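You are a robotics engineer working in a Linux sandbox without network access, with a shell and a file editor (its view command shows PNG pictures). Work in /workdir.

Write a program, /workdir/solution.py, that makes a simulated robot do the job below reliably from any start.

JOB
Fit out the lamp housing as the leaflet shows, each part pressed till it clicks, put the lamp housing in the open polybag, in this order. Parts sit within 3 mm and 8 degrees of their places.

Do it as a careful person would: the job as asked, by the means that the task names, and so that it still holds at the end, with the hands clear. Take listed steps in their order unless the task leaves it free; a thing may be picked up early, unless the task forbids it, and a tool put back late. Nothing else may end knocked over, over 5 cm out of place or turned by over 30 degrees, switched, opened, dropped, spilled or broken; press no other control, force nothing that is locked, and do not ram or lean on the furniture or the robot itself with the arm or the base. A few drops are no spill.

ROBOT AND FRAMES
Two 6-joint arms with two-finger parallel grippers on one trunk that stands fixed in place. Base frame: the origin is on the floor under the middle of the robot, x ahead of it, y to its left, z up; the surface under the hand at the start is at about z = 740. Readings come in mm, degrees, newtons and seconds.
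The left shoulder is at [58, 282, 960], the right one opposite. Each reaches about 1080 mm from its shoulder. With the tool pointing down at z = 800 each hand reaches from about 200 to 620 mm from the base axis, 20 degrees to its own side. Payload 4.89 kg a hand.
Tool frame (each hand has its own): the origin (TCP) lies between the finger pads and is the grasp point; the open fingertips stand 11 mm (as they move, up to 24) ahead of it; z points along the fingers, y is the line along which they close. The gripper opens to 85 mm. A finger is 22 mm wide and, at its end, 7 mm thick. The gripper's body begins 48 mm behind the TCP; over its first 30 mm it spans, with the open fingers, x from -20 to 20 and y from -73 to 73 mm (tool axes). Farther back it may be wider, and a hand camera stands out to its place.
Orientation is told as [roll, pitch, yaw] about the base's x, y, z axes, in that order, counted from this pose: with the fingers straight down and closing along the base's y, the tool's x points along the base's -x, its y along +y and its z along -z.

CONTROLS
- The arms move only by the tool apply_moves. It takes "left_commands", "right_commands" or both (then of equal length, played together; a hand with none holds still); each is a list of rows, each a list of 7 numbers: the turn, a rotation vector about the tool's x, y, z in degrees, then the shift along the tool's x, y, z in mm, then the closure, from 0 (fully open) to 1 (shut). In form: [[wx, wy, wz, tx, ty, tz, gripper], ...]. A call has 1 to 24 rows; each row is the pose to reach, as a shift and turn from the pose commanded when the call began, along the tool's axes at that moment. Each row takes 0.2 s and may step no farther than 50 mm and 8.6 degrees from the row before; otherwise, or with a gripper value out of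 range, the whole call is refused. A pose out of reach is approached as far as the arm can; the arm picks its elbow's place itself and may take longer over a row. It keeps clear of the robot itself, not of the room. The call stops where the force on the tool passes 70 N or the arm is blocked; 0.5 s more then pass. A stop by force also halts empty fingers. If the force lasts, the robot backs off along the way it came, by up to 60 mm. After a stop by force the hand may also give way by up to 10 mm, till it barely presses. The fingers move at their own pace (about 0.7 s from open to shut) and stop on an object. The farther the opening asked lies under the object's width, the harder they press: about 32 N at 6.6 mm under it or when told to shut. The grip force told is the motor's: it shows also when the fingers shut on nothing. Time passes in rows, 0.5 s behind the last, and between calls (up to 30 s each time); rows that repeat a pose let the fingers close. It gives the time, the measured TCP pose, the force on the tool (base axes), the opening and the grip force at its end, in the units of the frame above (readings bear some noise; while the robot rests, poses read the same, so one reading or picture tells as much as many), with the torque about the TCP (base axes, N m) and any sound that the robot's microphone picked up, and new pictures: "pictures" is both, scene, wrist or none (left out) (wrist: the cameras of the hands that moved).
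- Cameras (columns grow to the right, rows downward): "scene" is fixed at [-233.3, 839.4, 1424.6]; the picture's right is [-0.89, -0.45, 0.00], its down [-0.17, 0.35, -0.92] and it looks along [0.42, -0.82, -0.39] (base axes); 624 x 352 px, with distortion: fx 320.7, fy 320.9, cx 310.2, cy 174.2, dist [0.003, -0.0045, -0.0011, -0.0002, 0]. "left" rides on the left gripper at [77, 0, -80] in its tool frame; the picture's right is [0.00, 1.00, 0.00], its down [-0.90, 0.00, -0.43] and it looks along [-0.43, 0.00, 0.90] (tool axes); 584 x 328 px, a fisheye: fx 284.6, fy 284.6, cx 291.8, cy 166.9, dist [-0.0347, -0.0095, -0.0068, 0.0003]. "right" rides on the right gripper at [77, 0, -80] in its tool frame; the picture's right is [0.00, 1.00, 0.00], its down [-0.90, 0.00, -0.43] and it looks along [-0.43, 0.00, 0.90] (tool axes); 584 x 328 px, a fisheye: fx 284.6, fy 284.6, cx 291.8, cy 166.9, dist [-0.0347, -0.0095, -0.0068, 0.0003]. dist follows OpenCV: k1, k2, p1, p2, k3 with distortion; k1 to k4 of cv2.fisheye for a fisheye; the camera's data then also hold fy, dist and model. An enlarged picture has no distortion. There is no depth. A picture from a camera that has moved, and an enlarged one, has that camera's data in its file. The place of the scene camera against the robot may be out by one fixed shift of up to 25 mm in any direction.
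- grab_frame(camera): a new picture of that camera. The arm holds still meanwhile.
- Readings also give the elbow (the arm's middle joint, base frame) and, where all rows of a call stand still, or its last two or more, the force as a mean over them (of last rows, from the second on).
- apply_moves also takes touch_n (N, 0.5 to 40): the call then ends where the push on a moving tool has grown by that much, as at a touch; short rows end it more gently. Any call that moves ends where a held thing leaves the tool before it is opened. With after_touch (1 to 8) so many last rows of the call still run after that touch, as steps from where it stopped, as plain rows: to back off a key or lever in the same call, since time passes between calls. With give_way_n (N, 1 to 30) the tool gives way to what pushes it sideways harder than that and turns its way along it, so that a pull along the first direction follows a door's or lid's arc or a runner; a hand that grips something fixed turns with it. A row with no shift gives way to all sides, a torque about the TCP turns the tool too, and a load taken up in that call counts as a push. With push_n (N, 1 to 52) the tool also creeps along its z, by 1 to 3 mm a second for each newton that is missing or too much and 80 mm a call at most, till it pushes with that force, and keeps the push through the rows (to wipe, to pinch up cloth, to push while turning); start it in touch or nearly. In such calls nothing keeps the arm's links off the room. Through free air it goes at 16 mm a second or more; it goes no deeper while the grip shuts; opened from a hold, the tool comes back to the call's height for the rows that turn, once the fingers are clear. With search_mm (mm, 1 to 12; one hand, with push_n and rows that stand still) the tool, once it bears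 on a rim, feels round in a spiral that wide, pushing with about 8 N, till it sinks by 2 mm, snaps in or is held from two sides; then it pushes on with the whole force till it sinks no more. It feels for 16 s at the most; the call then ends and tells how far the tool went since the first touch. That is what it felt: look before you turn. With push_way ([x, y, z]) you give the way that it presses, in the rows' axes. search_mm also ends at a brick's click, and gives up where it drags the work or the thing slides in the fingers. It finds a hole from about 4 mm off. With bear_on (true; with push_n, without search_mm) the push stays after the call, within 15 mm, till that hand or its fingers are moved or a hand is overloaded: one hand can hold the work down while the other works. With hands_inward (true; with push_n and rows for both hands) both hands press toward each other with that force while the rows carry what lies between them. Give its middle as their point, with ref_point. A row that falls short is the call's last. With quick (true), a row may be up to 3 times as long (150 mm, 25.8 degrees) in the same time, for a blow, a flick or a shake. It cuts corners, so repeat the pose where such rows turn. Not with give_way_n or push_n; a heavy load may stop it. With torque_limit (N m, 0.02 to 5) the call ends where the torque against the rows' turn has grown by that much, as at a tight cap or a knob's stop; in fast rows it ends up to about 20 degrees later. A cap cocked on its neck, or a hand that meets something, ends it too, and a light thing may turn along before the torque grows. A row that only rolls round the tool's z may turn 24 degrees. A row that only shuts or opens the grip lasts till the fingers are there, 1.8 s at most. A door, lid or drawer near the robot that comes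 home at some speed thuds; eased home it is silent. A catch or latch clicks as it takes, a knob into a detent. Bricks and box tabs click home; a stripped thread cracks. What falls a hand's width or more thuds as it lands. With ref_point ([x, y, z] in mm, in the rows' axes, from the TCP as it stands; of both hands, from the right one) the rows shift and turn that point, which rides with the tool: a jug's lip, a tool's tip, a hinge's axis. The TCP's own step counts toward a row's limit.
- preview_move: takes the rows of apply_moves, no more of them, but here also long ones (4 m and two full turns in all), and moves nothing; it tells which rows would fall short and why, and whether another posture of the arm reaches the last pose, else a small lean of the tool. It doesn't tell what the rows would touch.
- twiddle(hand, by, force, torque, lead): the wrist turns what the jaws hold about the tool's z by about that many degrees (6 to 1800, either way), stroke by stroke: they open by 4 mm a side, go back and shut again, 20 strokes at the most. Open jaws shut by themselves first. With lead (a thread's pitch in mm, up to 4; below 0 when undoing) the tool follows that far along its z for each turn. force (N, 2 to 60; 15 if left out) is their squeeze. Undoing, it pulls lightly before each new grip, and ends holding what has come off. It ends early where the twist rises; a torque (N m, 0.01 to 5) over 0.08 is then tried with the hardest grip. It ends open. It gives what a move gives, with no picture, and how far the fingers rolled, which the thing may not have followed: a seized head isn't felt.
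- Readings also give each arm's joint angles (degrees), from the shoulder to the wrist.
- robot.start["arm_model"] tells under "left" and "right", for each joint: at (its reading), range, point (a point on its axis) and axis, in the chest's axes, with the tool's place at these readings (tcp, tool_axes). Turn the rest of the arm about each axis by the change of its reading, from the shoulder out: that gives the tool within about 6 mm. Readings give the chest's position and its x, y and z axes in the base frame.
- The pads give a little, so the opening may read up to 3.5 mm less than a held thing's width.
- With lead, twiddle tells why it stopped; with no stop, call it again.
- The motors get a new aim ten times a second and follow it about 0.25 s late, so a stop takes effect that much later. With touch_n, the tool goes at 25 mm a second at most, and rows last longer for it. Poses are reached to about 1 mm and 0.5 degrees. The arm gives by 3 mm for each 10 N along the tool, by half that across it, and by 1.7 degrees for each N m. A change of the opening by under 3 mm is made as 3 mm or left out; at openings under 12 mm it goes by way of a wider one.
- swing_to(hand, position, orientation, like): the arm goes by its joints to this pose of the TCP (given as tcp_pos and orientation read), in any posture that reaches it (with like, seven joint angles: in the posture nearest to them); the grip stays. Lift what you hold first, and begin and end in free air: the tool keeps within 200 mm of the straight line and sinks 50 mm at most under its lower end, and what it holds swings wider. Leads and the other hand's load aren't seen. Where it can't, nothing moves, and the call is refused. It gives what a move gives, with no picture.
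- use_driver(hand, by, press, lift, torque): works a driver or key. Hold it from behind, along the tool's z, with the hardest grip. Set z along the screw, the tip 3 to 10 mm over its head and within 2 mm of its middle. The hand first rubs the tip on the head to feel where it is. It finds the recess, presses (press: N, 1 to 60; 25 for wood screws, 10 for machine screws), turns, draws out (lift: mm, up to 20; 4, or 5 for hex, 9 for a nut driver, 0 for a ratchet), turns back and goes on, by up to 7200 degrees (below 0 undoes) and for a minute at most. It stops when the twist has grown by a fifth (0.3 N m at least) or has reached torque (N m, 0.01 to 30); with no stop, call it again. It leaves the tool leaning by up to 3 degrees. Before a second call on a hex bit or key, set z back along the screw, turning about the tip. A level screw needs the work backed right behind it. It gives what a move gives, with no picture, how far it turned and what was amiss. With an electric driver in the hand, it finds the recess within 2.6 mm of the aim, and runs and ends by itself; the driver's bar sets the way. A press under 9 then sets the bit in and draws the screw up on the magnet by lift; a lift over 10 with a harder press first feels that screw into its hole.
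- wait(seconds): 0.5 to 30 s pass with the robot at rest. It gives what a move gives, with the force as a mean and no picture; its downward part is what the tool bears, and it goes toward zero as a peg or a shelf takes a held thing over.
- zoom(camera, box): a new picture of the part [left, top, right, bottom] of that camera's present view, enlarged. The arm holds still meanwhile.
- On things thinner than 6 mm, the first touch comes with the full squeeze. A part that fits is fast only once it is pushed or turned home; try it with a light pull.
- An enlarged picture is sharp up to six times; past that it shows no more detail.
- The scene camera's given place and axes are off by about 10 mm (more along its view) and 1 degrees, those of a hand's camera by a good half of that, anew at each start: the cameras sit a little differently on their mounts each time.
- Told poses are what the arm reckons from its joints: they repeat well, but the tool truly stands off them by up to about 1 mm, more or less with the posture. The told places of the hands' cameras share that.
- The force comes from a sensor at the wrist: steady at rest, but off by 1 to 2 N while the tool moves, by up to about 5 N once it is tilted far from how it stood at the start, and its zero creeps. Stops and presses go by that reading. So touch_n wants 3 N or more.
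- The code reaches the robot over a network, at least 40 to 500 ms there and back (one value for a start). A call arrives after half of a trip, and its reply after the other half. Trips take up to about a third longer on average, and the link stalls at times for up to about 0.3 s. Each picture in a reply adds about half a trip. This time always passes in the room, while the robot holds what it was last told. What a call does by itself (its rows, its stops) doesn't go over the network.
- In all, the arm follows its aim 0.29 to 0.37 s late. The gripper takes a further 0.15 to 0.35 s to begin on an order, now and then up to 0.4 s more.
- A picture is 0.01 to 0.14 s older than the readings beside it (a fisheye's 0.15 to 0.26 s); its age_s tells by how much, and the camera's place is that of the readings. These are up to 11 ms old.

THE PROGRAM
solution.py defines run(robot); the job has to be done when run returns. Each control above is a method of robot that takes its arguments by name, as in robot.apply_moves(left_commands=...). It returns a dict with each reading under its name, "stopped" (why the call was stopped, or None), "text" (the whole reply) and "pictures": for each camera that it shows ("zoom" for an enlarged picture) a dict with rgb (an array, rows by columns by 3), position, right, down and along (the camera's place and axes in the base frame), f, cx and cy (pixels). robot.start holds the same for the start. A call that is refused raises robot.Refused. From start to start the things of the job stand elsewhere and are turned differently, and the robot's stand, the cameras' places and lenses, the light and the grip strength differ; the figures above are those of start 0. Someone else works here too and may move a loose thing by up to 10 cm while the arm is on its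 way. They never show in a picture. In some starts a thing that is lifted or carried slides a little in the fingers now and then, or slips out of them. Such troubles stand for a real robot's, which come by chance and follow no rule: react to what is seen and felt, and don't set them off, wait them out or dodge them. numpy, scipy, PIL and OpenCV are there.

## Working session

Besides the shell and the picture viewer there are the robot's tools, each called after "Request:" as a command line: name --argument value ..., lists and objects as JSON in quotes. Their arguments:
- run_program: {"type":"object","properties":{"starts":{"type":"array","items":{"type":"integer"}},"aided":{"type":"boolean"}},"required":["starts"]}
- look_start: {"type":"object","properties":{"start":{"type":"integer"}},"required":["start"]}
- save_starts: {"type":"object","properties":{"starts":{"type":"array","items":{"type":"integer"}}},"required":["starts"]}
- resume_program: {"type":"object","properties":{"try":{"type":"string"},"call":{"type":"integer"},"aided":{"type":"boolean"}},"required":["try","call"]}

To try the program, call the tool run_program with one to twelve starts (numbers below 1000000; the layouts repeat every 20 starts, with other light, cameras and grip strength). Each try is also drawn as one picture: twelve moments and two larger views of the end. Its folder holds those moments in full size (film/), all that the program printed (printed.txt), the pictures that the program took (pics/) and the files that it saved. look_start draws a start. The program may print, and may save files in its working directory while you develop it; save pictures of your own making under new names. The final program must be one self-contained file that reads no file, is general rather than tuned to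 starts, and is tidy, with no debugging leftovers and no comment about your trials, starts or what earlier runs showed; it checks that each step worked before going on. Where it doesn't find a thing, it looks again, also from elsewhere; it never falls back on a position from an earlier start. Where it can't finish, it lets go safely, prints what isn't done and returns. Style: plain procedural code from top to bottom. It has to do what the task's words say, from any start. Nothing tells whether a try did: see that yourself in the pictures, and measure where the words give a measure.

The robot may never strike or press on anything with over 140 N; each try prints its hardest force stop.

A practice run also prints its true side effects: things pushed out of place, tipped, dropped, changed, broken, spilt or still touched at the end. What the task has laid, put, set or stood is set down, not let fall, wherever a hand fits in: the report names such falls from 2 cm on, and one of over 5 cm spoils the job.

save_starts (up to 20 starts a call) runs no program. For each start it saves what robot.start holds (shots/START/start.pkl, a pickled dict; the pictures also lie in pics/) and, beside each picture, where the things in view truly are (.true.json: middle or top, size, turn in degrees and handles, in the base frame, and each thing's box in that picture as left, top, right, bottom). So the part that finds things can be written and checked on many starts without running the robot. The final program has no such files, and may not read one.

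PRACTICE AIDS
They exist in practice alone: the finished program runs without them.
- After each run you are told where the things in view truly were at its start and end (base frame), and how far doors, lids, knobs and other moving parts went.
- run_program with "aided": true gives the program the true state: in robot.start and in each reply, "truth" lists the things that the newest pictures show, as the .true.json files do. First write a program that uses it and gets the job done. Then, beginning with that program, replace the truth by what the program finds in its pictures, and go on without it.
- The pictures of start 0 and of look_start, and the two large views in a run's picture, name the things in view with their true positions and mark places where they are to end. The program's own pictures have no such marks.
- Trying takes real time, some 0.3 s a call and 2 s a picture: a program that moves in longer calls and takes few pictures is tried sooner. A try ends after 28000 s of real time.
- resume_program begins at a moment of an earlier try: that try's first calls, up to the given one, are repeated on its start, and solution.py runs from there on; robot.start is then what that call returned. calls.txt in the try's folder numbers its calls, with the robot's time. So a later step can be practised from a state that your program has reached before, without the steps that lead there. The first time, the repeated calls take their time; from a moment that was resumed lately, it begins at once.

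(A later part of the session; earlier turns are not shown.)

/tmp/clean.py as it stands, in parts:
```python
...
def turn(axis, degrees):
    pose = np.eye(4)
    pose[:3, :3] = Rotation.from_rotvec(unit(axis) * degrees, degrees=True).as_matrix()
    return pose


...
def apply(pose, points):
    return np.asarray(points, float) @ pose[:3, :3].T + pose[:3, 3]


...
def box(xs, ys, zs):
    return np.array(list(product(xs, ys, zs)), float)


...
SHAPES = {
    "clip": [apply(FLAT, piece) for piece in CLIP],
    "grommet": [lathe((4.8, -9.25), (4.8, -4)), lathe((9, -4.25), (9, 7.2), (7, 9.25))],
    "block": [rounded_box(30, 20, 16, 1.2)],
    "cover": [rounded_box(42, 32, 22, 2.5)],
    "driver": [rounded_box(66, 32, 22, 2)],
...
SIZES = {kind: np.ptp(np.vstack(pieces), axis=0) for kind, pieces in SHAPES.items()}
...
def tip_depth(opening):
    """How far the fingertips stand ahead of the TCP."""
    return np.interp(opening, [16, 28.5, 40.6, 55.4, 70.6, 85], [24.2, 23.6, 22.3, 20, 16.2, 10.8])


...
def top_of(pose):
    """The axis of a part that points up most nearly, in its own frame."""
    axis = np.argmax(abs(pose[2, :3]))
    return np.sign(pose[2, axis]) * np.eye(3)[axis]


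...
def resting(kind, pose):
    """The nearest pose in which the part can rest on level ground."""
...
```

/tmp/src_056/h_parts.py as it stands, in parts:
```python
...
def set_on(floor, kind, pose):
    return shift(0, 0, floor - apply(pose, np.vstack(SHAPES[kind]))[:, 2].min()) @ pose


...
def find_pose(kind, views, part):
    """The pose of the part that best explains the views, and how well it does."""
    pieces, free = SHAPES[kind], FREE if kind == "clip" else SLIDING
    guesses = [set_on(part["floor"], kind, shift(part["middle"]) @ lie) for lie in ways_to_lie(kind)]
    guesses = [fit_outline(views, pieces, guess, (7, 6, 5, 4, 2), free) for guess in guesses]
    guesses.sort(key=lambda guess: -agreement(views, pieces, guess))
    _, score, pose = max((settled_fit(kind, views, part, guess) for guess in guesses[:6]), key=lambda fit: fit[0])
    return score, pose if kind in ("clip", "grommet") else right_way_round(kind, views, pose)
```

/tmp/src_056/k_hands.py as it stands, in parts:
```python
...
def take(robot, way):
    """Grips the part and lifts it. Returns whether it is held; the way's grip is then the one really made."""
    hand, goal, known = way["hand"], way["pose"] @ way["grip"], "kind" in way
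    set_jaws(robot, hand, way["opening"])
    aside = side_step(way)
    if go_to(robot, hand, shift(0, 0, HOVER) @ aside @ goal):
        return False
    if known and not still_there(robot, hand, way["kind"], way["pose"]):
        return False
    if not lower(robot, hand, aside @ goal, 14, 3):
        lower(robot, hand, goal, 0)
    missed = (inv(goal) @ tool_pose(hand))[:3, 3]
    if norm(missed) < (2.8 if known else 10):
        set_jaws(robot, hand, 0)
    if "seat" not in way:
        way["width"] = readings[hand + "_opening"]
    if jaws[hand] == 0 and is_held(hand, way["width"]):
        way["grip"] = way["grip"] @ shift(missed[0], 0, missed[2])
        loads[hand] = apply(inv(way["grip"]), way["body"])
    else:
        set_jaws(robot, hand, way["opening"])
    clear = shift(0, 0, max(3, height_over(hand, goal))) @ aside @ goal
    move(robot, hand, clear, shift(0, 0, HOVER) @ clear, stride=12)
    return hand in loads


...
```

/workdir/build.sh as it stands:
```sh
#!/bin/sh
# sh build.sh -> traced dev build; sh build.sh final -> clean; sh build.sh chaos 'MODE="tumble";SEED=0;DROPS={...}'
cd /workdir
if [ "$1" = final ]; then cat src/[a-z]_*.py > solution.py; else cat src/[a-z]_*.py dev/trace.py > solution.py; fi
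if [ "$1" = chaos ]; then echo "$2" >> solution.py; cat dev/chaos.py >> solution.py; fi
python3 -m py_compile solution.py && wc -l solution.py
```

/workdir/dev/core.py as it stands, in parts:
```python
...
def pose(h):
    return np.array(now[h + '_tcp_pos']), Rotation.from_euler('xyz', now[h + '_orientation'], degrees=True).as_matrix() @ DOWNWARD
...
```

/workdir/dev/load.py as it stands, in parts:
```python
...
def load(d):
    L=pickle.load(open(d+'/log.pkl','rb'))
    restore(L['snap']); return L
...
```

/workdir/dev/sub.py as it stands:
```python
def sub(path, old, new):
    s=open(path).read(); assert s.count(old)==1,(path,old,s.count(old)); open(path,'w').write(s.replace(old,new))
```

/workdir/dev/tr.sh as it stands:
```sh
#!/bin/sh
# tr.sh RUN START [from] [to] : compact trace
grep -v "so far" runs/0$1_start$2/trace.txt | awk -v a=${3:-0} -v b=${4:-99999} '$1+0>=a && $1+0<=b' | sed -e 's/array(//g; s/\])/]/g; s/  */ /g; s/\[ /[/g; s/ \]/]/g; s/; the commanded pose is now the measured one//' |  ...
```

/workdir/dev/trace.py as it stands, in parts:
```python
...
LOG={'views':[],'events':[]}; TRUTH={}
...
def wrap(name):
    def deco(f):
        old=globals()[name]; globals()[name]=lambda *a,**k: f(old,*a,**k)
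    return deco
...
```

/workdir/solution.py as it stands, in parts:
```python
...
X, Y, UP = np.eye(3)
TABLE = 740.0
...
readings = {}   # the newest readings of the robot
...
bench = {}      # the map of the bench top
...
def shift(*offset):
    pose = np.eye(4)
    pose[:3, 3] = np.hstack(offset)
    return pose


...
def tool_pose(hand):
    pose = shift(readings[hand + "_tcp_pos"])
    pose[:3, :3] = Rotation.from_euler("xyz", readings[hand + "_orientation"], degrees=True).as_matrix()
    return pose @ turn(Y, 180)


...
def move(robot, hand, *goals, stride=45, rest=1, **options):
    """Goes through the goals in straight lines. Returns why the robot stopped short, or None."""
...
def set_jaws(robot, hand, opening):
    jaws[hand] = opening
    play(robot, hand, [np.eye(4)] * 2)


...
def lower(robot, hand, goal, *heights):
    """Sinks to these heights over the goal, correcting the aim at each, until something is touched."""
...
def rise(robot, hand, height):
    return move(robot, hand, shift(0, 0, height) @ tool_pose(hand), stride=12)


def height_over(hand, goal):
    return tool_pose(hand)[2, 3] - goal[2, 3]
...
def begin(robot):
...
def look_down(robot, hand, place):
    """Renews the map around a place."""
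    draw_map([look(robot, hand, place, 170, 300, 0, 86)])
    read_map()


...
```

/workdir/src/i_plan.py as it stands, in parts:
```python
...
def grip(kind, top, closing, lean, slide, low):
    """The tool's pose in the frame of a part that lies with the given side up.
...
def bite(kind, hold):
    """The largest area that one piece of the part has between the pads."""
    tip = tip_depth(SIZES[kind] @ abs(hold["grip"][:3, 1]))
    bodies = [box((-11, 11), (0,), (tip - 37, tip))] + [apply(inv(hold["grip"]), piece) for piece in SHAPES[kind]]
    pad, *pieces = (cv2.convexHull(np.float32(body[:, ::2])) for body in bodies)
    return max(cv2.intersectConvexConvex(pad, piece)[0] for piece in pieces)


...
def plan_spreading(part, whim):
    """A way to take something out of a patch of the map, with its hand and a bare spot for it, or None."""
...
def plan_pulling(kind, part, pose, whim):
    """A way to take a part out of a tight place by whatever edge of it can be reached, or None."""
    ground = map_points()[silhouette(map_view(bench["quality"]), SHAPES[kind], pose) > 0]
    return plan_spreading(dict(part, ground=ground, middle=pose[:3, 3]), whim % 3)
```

Request:
run_program --starts '[1,3,9,11,14,17]' --aided true

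```text
start 1: the program ran to its end; ended at 2301 s after 934 calls; force stops 0; side effects: none; picture: runs/060_start1/film.png
truly, at the start (base frame, mm): spring clip middle [902.0, 322.0, 747.0], turned 16.0 degrees; spring clip middle [632.0, 4.0, 747.0], turned -157.0 degrees; terminal block middle [833.0, 240.0, 748.0], turned 48.0 degrees; terminal cover middle [871.0, 53.0, 751.0], turned -121.0 degrees; lamp driver middle [939.0, 137.0, 751.0], turned 124.0 degrees; lamp housing middle [762.0, -100.0, 802.0], turned -90.0 degrees; open polybag middle [762.0, -390.0, 779.0]
truly, at the end (base frame, mm): spring clip middle [760.0, -310.0, 765.0], turned 90.0 degrees; spring clip middle [760.0, -464.0, 765.0], turned -89.0 degrees; cable grommet middle [760.0, -387.0, 783.0], turned -141.0 degrees; terminal block middle [726.0, -387.0, 789.0], turned 90.0 degrees; terminal cover middle [726.0, -387.0, 792.0], turned 90.0 degrees; lamp driver middle [793.0, -387.0, 792.0], turned -90.0 degrees; lamp housing middle [760.0, -387.0, 772.0], turned -90.0 degrees; open polybag middle [762.0, -390.0, 778.0]

start 3: the program ran to its end; ended at 1799 s after 880 calls; force stops 0; side effects: none; picture: runs/060_start3/film.png
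truly, at the start (base frame, mm): spring clip middle [596.0, 356.0, 755.0], turned -171.0 degrees; spring clip middle [746.0, 266.0, 747.0], turned 132.0 degrees; cable grommet middle [574.0, 410.0, 749.0], turned -34.0 degrees; terminal block middle [545.0, 188.0, 748.0], turned 8.0 degrees; terminal cover middle [750.0, 200.0, 751.0], turned 38.0 degrees; lamp driver middle [681.0, 441.0, 751.0], turned 153.0 degrees; lamp housing middle [712.0, 50.0, 802.0], turned -90.0 degrees; open polybag middle [712.0, -240.0, 779.0]
truly, at the end (base frame, mm): spring clip middle [718.0, -160.0, 765.0], turned 90.0 degrees; spring clip middle [719.0, -314.0, 765.0], turned -90.0 degrees; cable grommet middle [718.0, -237.0, 783.0], turned 147.0 degrees; terminal block middle [684.0, -237.0, 789.0], turned -90.0 degrees; terminal cover middle [684.0, -237.0, 792.0], turned 90.0 degrees; lamp driver middle [751.0, -237.0, 792.0], turned -90.0 degrees; lamp housing middle [718.0, -237.0, 772.0], turned -90.0 degrees; open polybag middle [712.0, -240.0, 778.0]

start 9: the program ran to its end; ended at 1911 s after 895 calls; force stops 0; side effects: none; picture: runs/060_start9/film.png
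truly, at the start (base frame, mm): spring clip middle [719.0, 360.0, 747.0], turned -45.0 degrees; spring clip middle [613.0, 388.0, 747.0], turned -87.0 degrees; cable grommet middle [842.0, 224.0, 749.0], turned -176.0 degrees; terminal block middle [803.0, 171.0, 748.0], turned -21.0 degrees; terminal cover middle [536.0, 271.0, 751.0], turned -57.0 degrees; lamp driver middle [651.0, 186.0, 751.0], turned 39.0 degrees; lamp housing middle [712.0, 50.0, 802.0], turned -90.0 degrees; open polybag middle [712.0, -240.0, 779.0]
truly, at the end (base frame, mm): spring clip middle [712.0, -161.0, 765.0], turned 90.0 degrees; spring clip middle [713.0, -315.0, 765.0], turned -90.0 degrees; cable grommet middle [712.0, -238.0, 783.0], turned 132.0 degrees; terminal block middle [678.0, -238.0, 789.0], turned 90.0 degrees; terminal cover middle [678.0, -238.0, 792.0], turned 91.0 degrees; lamp driver middle [745.0, -238.0, 792.0], turned -90.0 degrees; lamp housing middle [712.0, -238.0, 772.0], turned -90.0 degrees; open polybag middle [712.0, -240.0, 778.0]

start 11: the program ran to its end; ended at 1662 s after 782 calls; force stops 1, the hardest at 70 N; side effects: none; picture: runs/060_start11/film.png
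truly, at the start (base frame, mm): spring clip middle [711.0, 401.0, 747.0], turned 14.0 degrees; spring clip middle [563.0, 389.0, 743.0], turned -83.0 degrees; cable grommet middle [747.0, 320.0, 749.0], turned 126.0 degrees; terminal block middle [544.0, 448.0, 748.0], turned 152.0 degrees; terminal cover middle [724.0, 259.0, 751.0], turned -166.0 degrees; lamp driver middle [763.0, 523.0, 751.0], turned -27.0 degrees; lamp housing middle [712.0, 100.0, 802.0], turned -90.0 degrees; open polybag middle [712.0, -190.0, 779.0]
truly, at the end (base frame, mm): spring clip middle [711.0, 401.0, 747.0], turned 14.0 degrees; spring clip middle [772.0, 377.0, 743.0], turned -80.0 degrees; cable grommet middle [747.0, 320.0, 749.0], turned 126.0 degrees; terminal block middle [544.0, 448.0, 748.0], turned 152.0 degrees; terminal cover middle [724.0, 259.0, 751.0], turned -166.0 degrees; lamp driver middle [763.0, 523.0, 751.0], turned -27.0 degrees; lamp housing middle [712.0, 100.0, 802.0], turned -90.0 degrees; open polybag middle [712.0, -190.0, 779.0]
Not done: fitting the clip, fitting the clip, fitting the grommet, fitting the block, fitting the cover, fitting the driver, bagging the housing

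start 14: the program ran to its end; ended at 2220 s after 1079 calls; force stops 0; side effects: none; picture: runs/060_start14/film.png
truly, at the start (base frame, mm): spring clip middle [865.0, 58.0, 747.0], turned -43.0 degrees; spring clip middle [539.0, 235.0, 745.0], turned 131.0 degrees; cable grommet middle [892.0, 158.0, 749.0], turned 9.0 degrees; terminal block middle [615.0, 39.0, 748.0], turned -36.0 degrees; terminal cover middle [677.0, 85.0, 751.0], turned 143.0 degrees; lamp driver middle [755.0, 142.0, 751.0], turned -76.0 degrees; lamp housing middle [662.0, -100.0, 802.0], turned -90.0 degrees; open polybag middle [662.0, -390.0, 779.0]
truly, at the end (base frame, mm): spring clip middle [666.0, -309.0, 765.0], turned 90.0 degrees; spring clip middle [666.0, -463.0, 765.0], turned -90.0 degrees; cable grommet middle [666.0, -386.0, 783.0], turned 25.0 degrees; terminal block middle [632.0, -386.0, 789.0], turned 90.0 degrees; terminal cover middle [632.0, -386.0, 792.0], turned 90.0 degrees; lamp driver middle [699.0, -386.0, 792.0], turned -90.0 degrees; lamp housing middle [666.0, -386.0, 772.0], turned -90.0 degrees; open polybag middle [662.0, -390.0, 778.0]

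start 17: the program ran to its end; ended at 2271 s after 1143 calls; force stops 0; side effects: none; picture: runs/060_start17/film.png
truly, at the start (base frame, mm): spring clip middle [490.0, 112.0, 751.0], turned 126.0 degrees; spring clip middle [759.0, 174.0, 747.0], turned -47.0 degrees; cable grommet middle [452.0, -125.0, 749.0], turned 59.0 degrees; terminal block middle [671.0, 155.0, 748.0], turned -112.0 degrees; terminal cover middle [793.0, 291.0, 751.0], turned 4.0 degrees; lamp driver middle [697.0, 67.0, 751.0], turned -32.0 degrees; lamp housing middle [612.0, -100.0, 802.0], turned -90.0 degrees; open polybag middle [612.0, -390.0, 779.0]
truly, at the end (base frame, mm): spring clip middle [613.0, -463.0, 765.0], turned -90.0 degrees; spring clip middle [614.0, -308.0, 765.0], turned 89.0 degrees; cable grommet middle [614.0, -385.0, 783.0], turned 23.0 degrees; terminal block middle [580.0, -385.0, 789.0], turned 89.0 degrees; terminal cover middle [580.0, -385.0, 792.0], turned 90.0 degrees; lamp driver middle [647.0, -386.0, 792.0], turned -90.0 degrees; lamp housing middle [614.0, -385.0, 772.0], turned -90.0 degrees; open polybag middle [612.0, -390.0, 778.0]
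```

```bash
cd /workdir; sh build.sh final; python3 dev/t42.py 60 2>&1 | cut -c1-330
```

```text
1681 solution.py
060:1 thud SPREAD thud thud thud thud
060:11 NO PLAN SPREAD slip:clip(r329,z32,t124) NO PLAN SPREAD slip:clip(r311,z32,t165) NO PLAN SPREAD takefail:clip NO PLAN SPREAD takefail:clip NO PLAN SPREAD slip:clip(r264,z32,t290) NO PLAN SPREAD slip:clip(r248,z32,t332) NO PLAN SPREAD takefail:clip NO PLAN SPREAD takefail:clip NO PLAN SPREAD NO PLAN SPREAD NO PLAN SPREAD ta
060:14 seatfail:clip SPREAD slip:clip(r180,z68,t2) thud thud SPREAD SPREAD takefail:clip NO PLAN SPREAD takefail:clip NO PLAN SPREAD takefail:clip SPREAD thud thud
060:17 seatfail:clip seatfail:clip seatfail:clip SPREAD shift22 STRAY SPREAD SPREAD takefail:clip seatfail:clip STRAY SPREAD SPREAD takefail:clip STRAY SPREAD SPREAD takefail:clip pressfail:clip slip:clip(r136,z33,t98) shift18 seatfail:grommet seatfail:block slip:cover(r432,z117,t1) SPREAD seatfail:driver
060:3 thud thud SPREAD seatfail:clip seatfail:clip SPREAD thud thud thud
060:9 seatfail:clip seatfail:clip SPREAD slip:clip(r322,z66,t3) slip:grommet(r223,z50,t81) slip:grommet(r222,z27,t36) SPREAD thud thud thud
```

```bash
cd /workdir; W=210 sh dev/tr.sh 60 11 0 2000 | grep -vE "deck clear|housing True" | head -75
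```

```text
 26.6 bag 0.82 [717.6 -190.5] -1 view 1
 81.7 bag 0.84 [715. -191.5] 0 view 1
 81.7 survey True {'housing': ([712.0, 99.0], 0), 'nest': ([712.0, 99.0], 0), 'leaflet': ([853.0, 193.0], -2), 'bag': ([715.0, -191.0], 0), 'rack': ([610.0, 340.0], 0)} [('grommet', [749.0, 323.0], ('driver', [
 106.0 pose clip left 0.93 ([562.8, 390.4, 741.9], [-16., 2., -99.], -83) views [19, 20, 21] call 50
 106.0 NO PLAN
 106.0 SPREAD [563. 390.] view 21 left width 41 cost -0.32 at [555. 388.] to [672. 479.]
 123.7 ! left [555.7 388.8 772.8] F [-0.7, 0.9, 1.8] o 0.0 ['stopped in row 2 (left hand): the held thing left the tool']
 127.7 TAKE FAILED o 51.2 grip N 0.1 missed [0. 0. 0.] call 58
 147.7 pose clip left 0.85 ([567.1, 371.8, 743.3], [-19., -0., -98.], -81) views [26, 27, 28] call 71
 147.7 NO PLAN
 147.7 SPREAD [567. 372.] view 28 left width 41 cost -0.36 at [560. 371.] to [672. 479.]
 165.2 ! left [560.1 370.7 772.9] F [-1.0, 2.0, 11.3] o 0.0 ['stopped in row 1 (left hand): the held thing left the tool']
 169.5 TAKE FAILED o 50.8 grip N 0.1 missed [0. 0. 0.] call 79
 189.5 pose clip left 0.84 ([566.9, 352.5, 743.3], [-19., -0., -98.], -85) views [33, 34, 35] call 92
 189.5 NO PLAN
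 189.5 SPREAD [567. 352.] view 35 left width 41 cost -0.31 at [559. 352.] to [672. 479.]
 211.4 TAKE FAILED o 50.4 grip N 0.0 missed [0. 0. 0.] call 100
 231.0 pose clip left 0.87 ([568.2, 334.4, 743.3], [-19., -0., -98.], -90) views [40, 41, 42] call 113
 231.0 NO PLAN
 231.0 SPREAD [568. 334.] view 42 left width 39 cost -0.51 at [565. 335.] to [672. 479.]
 253.1 TAKE FAILED o 49.2 grip N 0.0 missed [0. 0. 0.] call 121
 272.7 pose clip left 0.88 ([568.3, 318.9, 743.3], [-19., -0., -98.], -89) views [47, 48, 49] call 134
 272.7 NO PLAN
 272.7 SPREAD [568. 319.] view 49 left width 40 cost -0.49 at [565. 319.] to [672. 479.]
 290.4 ! left [566.3 319.5 772.7] F [-0.3, 0.6, 2.9] o 0.0 ['stopped in row 2 (left hand): the held thing left the tool']
 294.4 TAKE FAILED o 50.4 grip N 0.1 missed [0. 0. 0.] call 142
 313.9 pose clip left 0.91 ([569.3, 300.5, 743.3], [-19., -0., -98.], -90) views [54, 55, 56] call 155
 313.9 NO PLAN
 313.9 SPREAD [569. 301.] view 56 left width 39 cost -0.51 at [564. 300.] to [672. 479.]
 332.5 ! left [565.5 300. 772.6] F [-0.1, 1.1, 3.1] o 0.0 ['stopped in row 2 (left hand): the held thing left the tool']
 336.4 TAKE FAILED o 49.6 grip N 0.1 missed [0. 0. 0.] call 163
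 355.8 pose clip left 0.90 ([569.3, 281.9, 743.3], [-19., 0., -98.], -90) views [61, 62, 63] call 176
 355.8 NO PLAN
 355.8 SPREAD [569. 282.] view 63 left width 21 cost -0.51 at [565. 261.] to [672. 479.]
 382.7 TAKE FAILED o 30.8 grip N 0.0 missed [0. 0. 0.] call 185
 403.7 pose clip left 0.87 ([566.8, 283. , 743.3], [-19., -0., -98.], -91) views [68, 69, 70] call 198
 403.7 NO PLAN
 403.7 SPREAD [567. 283.] view 70 left width 21 cost -0.45 at [560. 262.] to [672. 479.]
 429.8 TAKE FAILED o 30.8 grip N 0.0 missed [0. 0. 0.] call 207
 451.2 pose clip left 0.88 ([566. , 284.3, 741.4], [-15., 2., -99.], -90) views [75, 76, 77] call 220
 451.2 NO PLAN
 451.2 SPREAD [566. 284.] view 77 right width 39 cost -0.51 at [565. 284.] to [597. 4.]
 475.3 pose clip right 0.88 ([565.6, 281.9, 743.3], [-19., 0., -98.], -90) views [79, 80, 81] call 229
 475.3 NO PLAN
 475.3 SPREAD [566. 282.] view 81 left width 21 cost -0.51 at [561. 261.] to [672. 479.]
 500.3 pose clip left 0.85 ([565.5, 284.4, 743.3], [-19., -0., -98.], -90) views [83, 84, 85] call 238
 500.3 NO PLAN
 500.3 SPREAD [566. 284.] view 85 left width 20 cost -0.51 at [561. 263.] to [672. 479.]
 519.7 TAKE FAILED o 30.0 grip N 0.0 missed [0. 0. 0.] call 246
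 539.8 pose clip left 0.86 ([564.8, 284.6, 743.3], [-19., -0., -98.], -88) views [90, 91, 92] call 259
 539.8 NO PLAN
 539.8 SPREAD [565. 285.] view 92 left width 21 cost -0.49 at [560. 264.] to [672. 479.]
 [-0.2 -0.2 4.1] 
 563.2 TAKE FAILED o 30.8 grip N 0.0 missed [0. 0. 0.] call 267
 584.3 pose clip left 0.85 ([564.7, 284.6, 743.3], [-19., -0., -98.], -89) views [97, 98, 99] call 280
 584.3 NO PLAN
 584.3 SPREAD [565. 285.] view 99 right width 40 cost -0.42 at [561. 285.] to [597. 4.]
 608.6 pose clip right 0.88 ([564.8, 282.4, 743.3], [-19., 0., -98.], -89) views [101, 102, 103] call 289
 608.6 NO PLAN
 608.6 SPREAD [565. 282.] view 103 left width 21 cost -0.49 at [560. 262.] to [672. 479.]
 633.5 pose clip left 0.85 ([564.7, 284.4, 743.3], [-19., -0., -98.], -89) views [105, 106, 107] call 298
 633.5 NO PLAN
 633.5 SPREAD [565. 284.] view 107 left width 20 cost -0.49 at [561. 263.] to [672. 479.]
 659.0 TAKE FAILED o 30.0 grip N 0.0 missed [0. 0. 0.] call 307
 679.9 pose clip left 0.88 ([564.4, 285.5, 741.6], [-17., 4., -98.], -88) views [112, 113, 114] call 320
 679.9 NO PLAN
 679.9 SPREAD [564. 285.] view 114 right width 40 cost -0.43 at [561. 286.] to [597. 4.]
 704.4 pose clip right 0.87 ([564.2, 282.8, 743.3], [-19., 0., -98.], -88) views [116, 117, 118] call 329
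 704.4 NO PLAN
 704.4 SPREAD [564. 283.] view 118 left width 21 cost -0.50 at [560. 262.] to [672. 479.]
 729.9 pose clip left 0.87 ([564.1, 285.4, 743.3], [-19., 0., -98.], -88) views [120, 121, 122] call 338
 729.9 NO PLAN
 729.9 SPREAD [564. 285.] view 122 left width 24 cost -0.44 at [559. 268.] to [672. 479.]
 750.5 TAKE FAILED o 34.0 grip N 0.0 missed [0. 0. 0.] call 346
 770.5 pose clip left 0.86 ([563.2, 291.6, 743.3], [-19., -0., -98.], -101) views [127, 128, 129] call 359
```

```bash
cd /workdir; for r in 057_start211 059_start231; do echo == $r; grep -A12 -m1 "pose clip" runs/$r/trace.txt | sed -e 's/array(//g; s/  */ /g' | cut -c1-150; done; grep -n "70 N\|force" runs/060_start11/trace.txt | cut -c1-260 | head
```

```text
== 057_start211
 112.7 pose clip left 0.93 ([561.5, 389.1, 742.1]), [-17., 3., -99.]), -83) views [19, 20, 21] call 50
 112.7 NO PLAN
 112.7 SPREAD [562. 389.] view 21 left width 41 cost -0.37 at [557. 388.] to [672. 480.]
 133.1 take o 7.2 grip N 30.7 missed [0.3 0. 0.5] call 57
 139.4 lower [ 0. -0.3 14.8] F [0.1, 0.2, 0.6] touch
 157.9 pose clip left 0.90 ([672. , 465.8, 743.3]), [-19., 0., -98.]), -90) views [23, 24, 25] call 69
 157.9 plan left cost 4.0 close y tilt 50 open +10 roll 108 to [772. 380.] next left
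 176.5 take o 13.5 grip N 30.9 missed [-0.7 -0. -0.4] call 77
 190.8 lower [-0.1 -0.1 0.4] F [-2.4, -3.1, 2.5] touch
 212.1 pose clip left 0.92 ([779.5, 392.9, 744.1]), [ -0., -0., 100.]), -119) views [28, 29, 30] call 91
 212.1 plan left cost 0.0 close y tilt 23 open +10 SEAT 0
 235.2 take o 13.5 grip N 30.5 missed [0.2 0. 0.1] call 100
 244.2 housing True [-1.4 0.3] 0.0 views [32]
== 059_start231
 124.6 pose clip left 0.91 ([713.1, 401.1, 746.9]), [ 0., 100., 0.]), 62) views [19, 20, 21] call 50
 124.6 plan left cost 4.0 close x tilt 0 open +10 roll 50 to [671. 480.] next left
 147.0 take o 40.5 grip N 40.6 missed [-0.2 0. -0.4] call 58
 156.4 lower [-0.1 0.6 1.3] F [-0.1, 1.2, -0.7] touch
 179.5 pose clip left 0.92 ([670.6, 482.4, 744.1]), [ 0., -0., 100.]), 66) views [24, 25, 26] call 71
 179.5 plan left cost 0.0 close y tilt 24 open +10 SEAT 0
 198.2 take o 13.6 grip N 40.6 missed [0.2 0. 0.3] call 79
 202.4 housing True [1.5 0.2] 0.0 views [28]
 220.4 lower [-0.1 -0.3 0.4] 3N
 227.6 ! left [713.1 193.5 810.8] F [-3.3, 2.4, 17.6] o 13.6 ['heard: snap']
 229.0 press [ 0.3 -0.1 -0.9] F [0.6, 1.1, 6.2]
 251.1 pose clip left 0.88 ([563.2, 388.9, 743.3]), [-19., -0., -98.]), -83) views [30, 31, 32] call 107
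 251.1 plan left cost 20.0 close y tilt 34 open +5 roll 0 to [721. 380.] next left
21: 207.6    ! left [560.2 353.7 772.9] F [0.3, 0.6, 5.3] o 0.0 ['stops so far: 1, the hardest at 70 N', 'stopped in row 2 (left hand): the force on the tool passed its limit at 70 N (the readings are from after the stop); the commanded pose is now the measure
```

```bash
cd /workdir; python3 - <<'E'
import sys; sys.path.insert(0,'dev')
from sub import sub
sub('src/h_parts.py','''    return score, pose if kind in''','''    pose = max(pose, set_on(TABLE, kind, pose), key=lambda option: option[2, 3])
    return score, pose if kind in''')
sub('src/i_plan.py','''    return plan_spreading(dict(part, ground=ground, middle=pose[:3, 3]), whim % 3)
''','''    way = plan_spreading(dict(part, ground=ground, middle=pose[:3, 3]), whim % 3)
    return way and dict(way, sink=7)  # the edge may be thin, so the fingertips go down till they touch the bench
''')
sub('src/k_hands.py','''        lower(robot, hand, goal, 0)
''','''        lower(robot, hand, goal, -way.get("sink", 0))
''')
E
cat > dev/first.py <<'E'


# ======== dev: force the edge nip on the flat clip, and stop after it has been set down
class Done(Exception): pass
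@wrap('likeliest_part')
def _(old,kind,search):
    return min(bench['parts'],key=lambda p:norm(p['middle'][:2]-AT))
@wrap('plan_move')
def _(old,*a):
    old(*a); return None
@wrap('plan_pulling')
def _(old,kind,part,pose,whim):
    LOG['pulls']=LOG.get('pulls',0)+1
    if LOG['pulls']>4: raise Done
    return old(kind,part,pose,whim)
@wrap('set_down')
def _(old,robot,way,pose):
    old(robot,way,pose); look_down(robot,way['hand'],pose[:3,3]); raise Done
@wrap('run')
def _(old,robot):
    try: old(robot)
    except Done: print(''.join(l[:170].rstrip()+'\n' for l in open('trace.txt') if not any(w in l for w in ('survey','bag ','housing','deck','END'))).replace('array',''))
E
cat src/[a-z]_*.py dev/trace.py > solution.py; echo 'AT=(565,340)' >> solution.py; cat dev/first.py >> solution.py; sed -n '45,50p;69,72p' runs/060_start11/calls.txt | cut -c1-120
```

```text
45 97.7 s apply_moves
46 97.8 s zoom
47 101.1 s apply_moves
48 101.2 s zoom
49 106.0 s apply_moves
50 106.1 s zoom
69 142.8 s zoom
70 147.7 s apply_moves
71 147.8 s zoom
72 153.6 s apply_moves
```

Request:
resume_program --try "060_start11" --call 2 --aided true

```text
start 11: the program ran to its end; ended at 141 s after 66 calls; force stops 0; side effects: none; picture: runs/061_start11/film.png
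truly, at the start (base frame, mm): spring clip middle [711.0, 401.0, 747.0], turned 14.0 degrees; spring clip middle [563.0, 389.0, 743.0], turned -83.0 degrees; cable grommet middle [747.0, 320.0, 749.0], turned 126.0 degrees; terminal block middle [544.0, 448.0, 748.0], turned 152.0 degrees; terminal cover middle [724.0, 259.0, 751.0], turned -166.0 degrees; lamp driver middle [763.0, 523.0, 751.0], turned -27.0 degrees; lamp housing middle [712.0, 100.0, 802.0], turned -90.0 degrees; open polybag middle [712.0, -190.0, 779.0]
truly, at the end (base frame, mm): spring clip middle [711.0, 401.0, 747.0], turned 14.0 degrees; spring clip middle [552.0, 376.0, 743.0], turned -72.0 degrees; cable grommet middle [747.0, 320.0, 749.0], turned 126.0 degrees; terminal block middle [544.0, 448.0, 748.0], turned 152.0 degrees; terminal cover middle [724.0, 259.0, 751.0], turned -166.0 degrees; lamp driver middle [763.0, 523.0, 751.0], turned -27.0 degrees; lamp housing middle [712.0, 100.0, 802.0], turned -90.0 degrees; open polybag middle [712.0, -190.0, 779.0]; leaflet middle [947.0, 192.0, 873.0], turned -92.0 degrees
 113.9 pose clip left 0.92 (([562.7, 390.4, 743.4]), ([-17.,   2., -99.]), -83) views [19, 20, 21] call 53
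 113.9 NO PLAN
 113.9 SPREAD [563. 390.] view 21 left width 41 cost -0.38 at [559. 389.] to [672. 479.]
 130.7    lower [ 0.4 -0.7 -4.5] F [0.7, 0.0, 0.7] touch
 134.2 take o 6.8 grip N 34.2 missed [-0.3  0.   4.5] call 60
```

Request:
resume_program --try "060_start11" --call 134 --aided true

```text
start 11: the program ran to its end; ended at 411 s after 67 calls; force stops 1, the hardest at 70 N; side effects: none; picture: runs/062_start11/film.png
truly, at the start (base frame, mm): spring clip middle [711.0, 401.0, 747.0], turned 14.0 degrees; spring clip middle [563.0, 389.0, 743.0], turned -83.0 degrees; cable grommet middle [747.0, 320.0, 749.0], turned 126.0 degrees; terminal block middle [544.0, 448.0, 748.0], turned 152.0 degrees; terminal cover middle [724.0, 259.0, 751.0], turned -166.0 degrees; lamp driver middle [763.0, 523.0, 751.0], turned -27.0 degrees; lamp housing middle [712.0, 100.0, 802.0], turned -90.0 degrees; open polybag middle [712.0, -190.0, 779.0]
truly, at the end (base frame, mm): spring clip middle [711.0, 401.0, 747.0], turned 14.0 degrees; spring clip middle [568.0, 311.0, 743.0], turned -90.0 degrees; cable grommet middle [747.0, 320.0, 749.0], turned 126.0 degrees; terminal block middle [544.0, 448.0, 748.0], turned 152.0 degrees; terminal cover middle [724.0, 259.0, 751.0], turned -166.0 degrees; lamp driver middle [763.0, 523.0, 751.0], turned -27.0 degrees; lamp housing middle [712.0, 100.0, 802.0], turned -90.0 degrees; open polybag middle [712.0, -190.0, 779.0]; leaflet middle [947.0, 192.0, 873.0], turned -92.0 degrees
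 275.3    ! left [ 562.1  308.2 1069.3] F [0.5, -0.5, -0.3] o 49.2 ['stops so far: 1, the hardest at 70 N']
 385.6 pose clip left 0.88 (([568.4, 318.6, 743.3]), ([-19.,   0., -98.]), -88) views [19, 20, 21] call 54
 385.6 NO PLAN
 385.6 SPREAD [568. 319.] view 21 left width 39 cost -0.41 at [560. 318.] to [672. 479.]
 401.3    lower [ 0.2  0.3 -4.2] F [0.7, -0.5, 1.8] touch
 404.7    ! left [559.5 317.1 782.3] F [0.8, -0.6, 0.1] o 26.8 ['stopped in row 3 (left hand): the held thing left the tool; the commanded pose is now the measured one']
 404.7 take o 26.8 grip N 0.7 missed [-0.2  0.   4.2] call 61
```

Request:
resume_program --try "060_start11" --call 176 --aided true

```text
start 11: the program ran to its end; ended at 499 s after 67 calls; force stops 0; side effects: none; picture: runs/063_start11/film.png
truly, at the start (base frame, mm): spring clip middle [711.0, 401.0, 747.0], turned 14.0 degrees; spring clip middle [563.0, 389.0, 743.0], turned -83.0 degrees; cable grommet middle [747.0, 320.0, 749.0], turned 126.0 degrees; terminal block middle [544.0, 448.0, 748.0], turned 152.0 degrees; terminal cover middle [724.0, 259.0, 751.0], turned -166.0 degrees; lamp driver middle [763.0, 523.0, 751.0], turned -27.0 degrees; lamp housing middle [712.0, 100.0, 802.0], turned -90.0 degrees; open polybag middle [712.0, -190.0, 779.0]
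truly, at the end (base frame, mm): spring clip middle [711.0, 401.0, 747.0], turned 14.0 degrees; spring clip middle [570.0, 273.0, 743.0], turned -91.0 degrees; cable grommet middle [747.0, 320.0, 749.0], turned 126.0 degrees; terminal block middle [544.0, 448.0, 748.0], turned 152.0 degrees; terminal cover middle [724.0, 259.0, 751.0], turned -166.0 degrees; lamp driver middle [763.0, 523.0, 751.0], turned -27.0 degrees; lamp housing middle [712.0, 100.0, 802.0], turned -90.0 degrees; open polybag middle [712.0, -190.0, 779.0]; leaflet middle [947.0, 192.0, 873.0], turned -92.0 degrees
 358.4    ! left [ 562.3  271.9 1069.9] F [0.3, -1.1, 0.2] o 49.6 ['stops so far: 1, the hardest at 70 N']
 472.1 pose clip left 0.91 (([569.3, 282. , 743.3]), ([-19.,  -0., -98.]), -90) views [19, 20, 21] call 54
 472.1 NO PLAN
 472.1 SPREAD [569. 282.] view 21 left width 40 cost -0.49 at [564. 281.] to [672. 479.]
 488.3    lower [ 0.3  0.3 -4.6] F [0.8, -0.4, 1.2] touch
 491.9    ! left [563.8 281.3 784.9] F [0.9, -0.5, 0.4] o 6.4 ['stopped in row 4 (left hand): the held thing left the tool; the commanded pose is now the measured one']
 491.9 take o 6.4 grip N 1.2 missed [-0.3  0.   4.6] call 61
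```

```bash
cd /workdir; python3 - <<'E'
import sys; sys.path.insert(0,'dev')
from sub import sub
sub('src/i_plan.py','''    way = plan_spreading(dict(part, ground=ground, middle=pose[:3, 3]), whim % 3)
    return way and dict(way, sink=7)  # the edge may be thin, so the fingertips go down till they touch the bench
''','''    return plan_spreading(dict(part, ground=ground, middle=pose[:3, 3]), whim % 3)
''')
sub('src/k_hands.py','''        lower(robot, hand, goal, -way.get("sink", 0))
''','''        lower(robot, hand, goal, 0)
''')
E
cat > dev/t66.py <<'E'
import sys; sys.path.insert(0,'/workdir/dev')
from load import *
from itertools import product
for name,P in (('back',S.turn(S.X,180)@S.turn(S.Y,-8)),('back2',S.turn(S.X,180)@S.turn(S.Y,8)),('down',np.eye(4))):
    P=S.set_on(0,'clip',S.resting('clip',P)); pts=S.apply(P,np.vstack(S.SHAPES['clip'])); print(name,P[2,:3]*100,'top',pts[:,2].max(),'at x',S.apply(np.linalg.inv(P),pts[pts[:,2].argmax()]),S.SIZES['clip'])
    top=S.top_of(P); res=[]
    for lean,slide,low in product((0,-11,11,-25,25,-45,45),range(-24,25,3),np.arange(1,8,.5)):
        g=S.grip('clip',top,S.Y,lean,slide-np.clip(lean/4,-7,7),low); b=S.bite('clip',{'grip':g})
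        if b>6:
            T=P@g; z=S.apply(T,S.box((-11,11),(0,),(S.tip_depth(19),)))[:,2].min(); res.append((round(z,1),lean,slide,low,round(b)))
    print(sorted(res,reverse=True)[:14])
E
python3 dev/t66.py | sed 's/np.float64//g'
```

```text
back [-18.7  -0.  -98.2] top 10.022066151038791 at x [-16.4  -6.9  -3.7] [38.8 13.8  7.9]
[((8.4), 11, 21, (3.5), 6), ((8.4), 11, 18, (4.0), 7), ((8.3), 11, 15, (4.5), 7), ((8.2), 11, 12, (5.0), 8), ((8.0), 11, 24, (2.5), 9), ((7.9), 11, 21, (3.0), 9), ((7.9), 11, 18, (3.5), 10), ((7.9), 0, 24, (6.0), 6), ((7.8), 11, 15, (4.0), 10), ((7.7), 11, 12, (4.5), 11), ((7.7), 11, 9, (5.0), 7), ((7.5), 25, 15, (4.5), 8), ((7.5), 11, 24, (2.0), 12), ((7.4), 11, 21, (2.5), 12)]
back2 [  5.   -0.  -99.9] top 9.56165634094626 at x [17.6 -6.9 -4.1] [38.8 13.8  7.9]
[((7.8), 0, -21, (6.5), 9), ((7.6), 0, -18, (6.5), 10), ((7.6), -11, -9, (6.0), 7), ((7.5), 0, -15, (6.5), 10), ((7.4), 11, -21, (6.0), 7), ((7.4), 0, -24, (6.0), 7), ((7.3), 11, -18, (6.0), 8), ((7.3), 0, -12, (6.5), 10), ((7.3), 0, -21, (6.0), 11), ((7.3), -11, -12, (5.5), 6), ((7.2), 0, -9, (6.5), 10), ((7.1), 0, -18, (6.0), 14), ((7.1), -11, -9, (5.5), 10), ((7.1), -25, -12, (5.5), 6)]
down [  0.   0. 100.] top 7.872322729086251 at x [-16.4  -5.6   3.8] [38.8 13.8  7.9]
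[((6.8), 0, 3, (6.5), 6), ((6.8), 0, 0, (6.5), 9), ((6.8), 0, -3, (6.5), 12), ((6.8), 0, -6, (6.5), 15), ((6.8), 0, -9, (6.5), 15), ((6.8), 0, -12, (6.5), 14), ((6.8), 0, -15, (6.5), 12), ((6.8), 0, -18, (6.5), 10), ((6.8), 0, -21, (6.5), 7), ((6.3), 11, -18, (6.0), 6), ((6.3), 0, 6, (6.0), 7), ((6.3), 0, 3, (6.0), 11), ((6.3), 0, 0, (6.0), 15), ((6.3), 0, -3, (6.0), 20)]
```

```bash
cd /workdir; grep -l -i "drag" dev/* runs/05[34]*/* 2>/dev/null | head; ls -t dev | head -20 | tr '\n' ' '; ls runs/054_start172; for r in 053 054; do echo == $r; grep -vE "deck clear|housing True" runs/${r}_start172/trace.txt | sed -e 's/array(//g; s/  */ /g' | cut -c1-170 | sed -n 4,16p; done
```

```text
dev/t57.py
t66.py first.py t65.py t64.py t63.py t62.py t61.py t60.py t59.py t58.sh t57.py t56.py trace.py shove.py t55.sh t54.py t53.py t52.py t51.py t50.py calls.txt
film
film.png
log.pkl
pics
printed.txt
solution.py
trace.txt
== 053
== 054
 288.6 pose clip left 0.93 ([373.6, 306.9, 746.9]), [ 0., 100., 0.]), -134) views [19, 20, 21] call 54
 288.6 plan left cost 4.0 close x tilt 0 open +10 roll 50 to [672. 380.] next left
 311.6 take o 40.6 grip N 35.0 missed [ 0.6 0. -0.1] call 62
 324.0 lower [ 0.1 -0. 0.3] F [-0.5, -0.5, 0.3] touch
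 345.5 pose clip left 0.90 ([674.5, 383.4, 744.1]), [ 0., 0., 100.]), -11) views [24, 25, 26] call 75
 345.5 plan left cost 0.0 close y tilt 24 open +10 SEAT 0
 366.5 take o 13.7 grip N 34.8 missed [-0.3 0. -0.2] call 83
 385.6 lower [-0.4 -0.3 6.5] 5N
 401.1 lower [1.6 0.1 1. ] 7N
 407.0 ! left [564.3 144.8 811.3] F [-3.9, -0.2, 16.9] o 13.7 ['heard: snap']
 408.6 press [ 1.4 0.1 -0.4] F [-1.4, 0.1, 4.9]
 428.1 pose clip left 0.86 ([768.7, 374. , 744.1]), [ 0., -0., 100.]), 171) views [30, 31, 32] call 116
 428.1 plan left cost 17.4 close x tilt 45 open +10 roll 0 to [547. 355.] next left
```

```bash
cd /workdir; cat > dev/e_drag.py <<'E'


def where(robot,hand,near):
    r=robot.grab_frame(camera=hand); t=[t for t in r['truth'] if 'clip' in t['name']]
    t=min(t,key=lambda t:norm(np.array(t['middle'][:2])-near[:2])); return np.array(t['middle'],float),[v for k,v in t.items() if 'turn' in k][0]
def run(robot):
    begin(robot); hand='left'; at=np.array([568,318,743.])
    move(robot,hand,shift(568,318,900)@turn(Y,180)); set_jaws(robot,hand,0)
    for spin,depth,dx in ((0,1.5,-25),(0,1.5,25),(90,3,-25),(90,0.5,25),(0,3,-30)):
        at,yaw=where(robot,hand,at); G=shift(at[0],at[1],740+8+24.1)@turn(UP,spin)@turn(Y,180)
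        move(robot,hand,shift(0,0,40)@G); lower(robot,hand,G,14,-8); z=height_over(hand,G); P=shift(0,0,-depth)@tool_pose(hand)
        move(robot,hand,P,rest=2); f=readings[hand+'_wrist_force']
        s=move(robot,hand,shift(dx,0,0)@P,stride=3,rest=1); g=readings[hand+'_wrist_force']; rise(robot,hand,90)
        b,y2=where(robot,hand,at); print('spin',spin,'depth',depth,'dx',dx,'touch %.1f'%z,f,g,s,at,yaw,'->',b,y2)
E
cat src/[a-z]_*.py dev/trace.py dev/e_drag.py > solution.py
```

```text
(no output)
```

Request:
resume_program --try "060_start11" --call 134 --aided true

```text
start 11: the program crashed; ended at 285 s after 9 calls; force stops 0; side effects: none; picture: runs/064_start11/film.png
truly, at the start (base frame, mm): spring clip middle [711.0, 401.0, 747.0], turned 14.0 degrees; spring clip middle [563.0, 389.0, 743.0], turned -83.0 degrees; cable grommet middle [747.0, 320.0, 749.0], turned 126.0 degrees; terminal block middle [544.0, 448.0, 748.0], turned 152.0 degrees; terminal cover middle [724.0, 259.0, 751.0], turned -166.0 degrees; lamp driver middle [763.0, 523.0, 751.0], turned -27.0 degrees; lamp housing middle [712.0, 100.0, 802.0], turned -90.0 degrees; open polybag middle [712.0, -190.0, 779.0]
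truly, at the end (base frame, mm): spring clip middle [711.0, 401.0, 747.0], turned 14.0 degrees; spring clip middle [568.0, 318.0, 743.0], turned -90.0 degrees; cable grommet middle [747.0, 320.0, 749.0], turned 126.0 degrees; terminal block middle [544.0, 448.0, 748.0], turned 152.0 degrees; terminal cover middle [724.0, 259.0, 751.0], turned -166.0 degrees; lamp driver middle [763.0, 523.0, 751.0], turned -27.0 degrees; lamp housing middle [712.0, 100.0, 802.0], turned -90.0 degrees; open polybag middle [712.0, -190.0, 779.0]; leaflet middle [947.0, 192.0, 873.0], turned -92.0 degrees
Traceback (most recent call last):
  File "solution.py", line 1811, in run
    at,yaw=where(robot,hand,at); G=shift(at[0],at[1],740+8+24.1)@turn(UP,spin)@turn(Y,180)
           ~~~~~^^^^^^^^^^^^^^^
  File "solution.py", line 1806, in where
    t=min(t,key=lambda t:norm(np.array(t['middle'][:2])-near[:2])); return np.array(t['middle'],float),[v for k,v in t.items() if 'turn' in k][0]
  File "solution.py", line 1806, in <lambda>
    t=min(t,key=lambda t:norm(np.array(t['middle'][:2])-near[:2])); return np.array(t['middle'],float),[v for k,v in t.items() if 'turn' in k][0]
                                       ~^^^^^^^^^^
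KeyError: 'middle'
```

```bash
cd /workdir; f=$(ls shots/*/pics/*left.true.json | head -1); python3 -c "
import json,sys; d=json.load(open('$f')); d=d if isinstance(d,list) else list(d.values())[0]; print(str(d)[:420])"
```

```text
0.0
```

```bash
cd /workdir; f=$(ls shots/*/pics/*left.true.json | head -1); tr -d ' \n' < $f | cut -c1-500; echo; grep -h "truth\|TRUTH" dev/*.py | grep -o "\['[a-z_]*'\]" | sort | uniq -c | sort -rn | head -6
```

```text
{"time_s":0.0,"things":[{"name":"springclip","centre":[637.0,334.0,747.0],"size":[26.0,14.0,31.0],"yaw":-128.0,"tilt":135,"foot_top_z":[726.0,767.0],"box":[308,161,328,177]},{"name":"springclip","centre":[560.0,12.0,747.0],"size":[26.0,14.0,31.0],"yaw":-160.0,"tilt":90,"foot_top_z":[740.0,754.0],"box":[142,128,162,138]},{"name":"cablegrommet","centre":[842.0,173.0,749.0],"size":[18.0,18.0,18.0],"yaw":-3.0,"tilt":0,"foot_top_z":[740.0,759.0],"box":[239,248,247,257]},{"name":"terminalblock","centr

     12 ['truth']
     12 ['name']
      6 ['centre']
      3 ['yaw']
      3 ['tilt']
      3 ['misfits']
```

```bash
cd /workdir; sed -i "s/t\['middle'\]/t['centre']/g; s/\[v for k,v in t.items() if 'turn' in k\]\[0\]/(t['yaw'],t['tilt'])/" dev/e_drag.py; cat src/[a-z]_*.py dev/trace.py dev/e_drag.py > solution.py
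```

```text
(no output)
```

Request:
resume_program --try "060_start11" --call 134 --aided true

```text
start 11: the program ran to its end; ended at 358 s after 48 calls; force stops 0; side effects: none; picture: runs/065_start11/film.png
truly, at the start (base frame, mm): spring clip middle [711.0, 401.0, 747.0], turned 14.0 degrees; spring clip middle [563.0, 389.0, 743.0], turned -83.0 degrees; cable grommet middle [747.0, 320.0, 749.0], turned 126.0 degrees; terminal block middle [544.0, 448.0, 748.0], turned 152.0 degrees; terminal cover middle [724.0, 259.0, 751.0], turned -166.0 degrees; lamp driver middle [763.0, 523.0, 751.0], turned -27.0 degrees; lamp housing middle [712.0, 100.0, 802.0], turned -90.0 degrees; open polybag middle [712.0, -190.0, 779.0]
truly, at the end (base frame, mm): spring clip middle [711.0, 401.0, 747.0], turned 14.0 degrees; spring clip middle [566.0, 318.0, 743.0], turned -86.0 degrees; cable grommet middle [747.0, 320.0, 749.0], turned 126.0 degrees; terminal block middle [544.0, 448.0, 748.0], turned 152.0 degrees; terminal cover middle [724.0, 259.0, 751.0], turned -166.0 degrees; lamp driver middle [763.0, 523.0, 751.0], turned -27.0 degrees; lamp housing middle [712.0, 100.0, 802.0], turned -90.0 degrees; open polybag middle [712.0, -190.0, 779.0]; leaflet middle [947.0, 192.0, 873.0], turned -92.0 degrees
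spin 0 depth 1.5 dx -25 touch 0.1 [-0.2, 0.1, 3.2] [1.0, -0.7, 0.5] None [568. 318. 743.] (-90.0, 122) -> [568. 318. 743.] (-90.0, 122)
spin 0 depth 1.5 dx 25 touch 0.0 [-0.1, -0.6, 3.2] [-5.0, -1.0, 9.9] None [568. 318. 743.] (-90.0, 122) -> [568. 318. 743.] (-90.0, 122)
spin 90 depth 3 dx -25 touch -4.1 [-0.5, -0.7, 7.4] [4.0, -0.5, 5.3] None [568. 318. 743.] (-90.0, 122) -> [567. 318. 743.] (-87.0, 122)
spin 90 depth 0.5 dx 25 touch -4.2 [0.5, -0.5, 1.2] [-56.1, 3.2, 17.4] None [567. 318. 743.] (-87.0, 122) -> [567. 318. 743.] (-87.0, 122)
spin 0 depth 3 dx -30 touch 0.1 [-0.7, -2.2, 8.4] [0.6, -0.2, 0.7] None [567. 318. 743.] (-87.0, 122) -> [566. 318. 743.] (-86.0, 122)
```

```bash
cd /workdir; python3 - <<'E'
s=open('dev/e_drag.py').read().split('def run')[0]
s+='''def push(robot,hand,start,d,length,yaw,limit=15):
    G=shift(start[0],start[1],740+2.2+24.1)@turn(UP,yaw)@turn(Y,180)
    move(robot,hand,shift(0,0,40)@G); a=lower(robot,hand,G,14,3,0)
    s=move(robot,hand,shift(length*np.array([*d,0]))@G,stride=3,touch_n=limit); p=tool_pose(hand)[:3,3]-G[:3,3]
    move(robot,hand,shift(-3*np.array([*d,0]))@tool_pose(hand),stride=3); rise(robot,hand,90); return bool(a),bool(s),p
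def run(robot):
    begin(robot); hand='left'; at=np.array([568,318,743.])
    move(robot,hand,shift(568,318,900)@turn(Y,180)); set_jaws(robot,hand,0)
    at,yaw=where(robot,hand,at)
    for end,slant,off in ((1,25,2),(-1,25,2),(1,40,2),(-1,40,2)):
        d=(-np.sin(np.radians(slant)),-end*np.cos(np.radians(slant)))
        r=push(robot,hand,(at[0]-off,at[1]+end*(20+11+3)),d,36,90)
        b,y2=where(robot,hand,at); print('end',end,'slant',slant,r,at,yaw,'->',b,y2)
        r=push(robot,hand,(520,b[1]),(1,0),578-520-14-11-1,0,8)
        at,yaw=where(robot,hand,b)
'''
open('dev/e_push.py','w').write(s)
E
cat src/[a-z]_*.py dev/trace.py dev/e_push.py > solution.py
```

```text
(no output)
```

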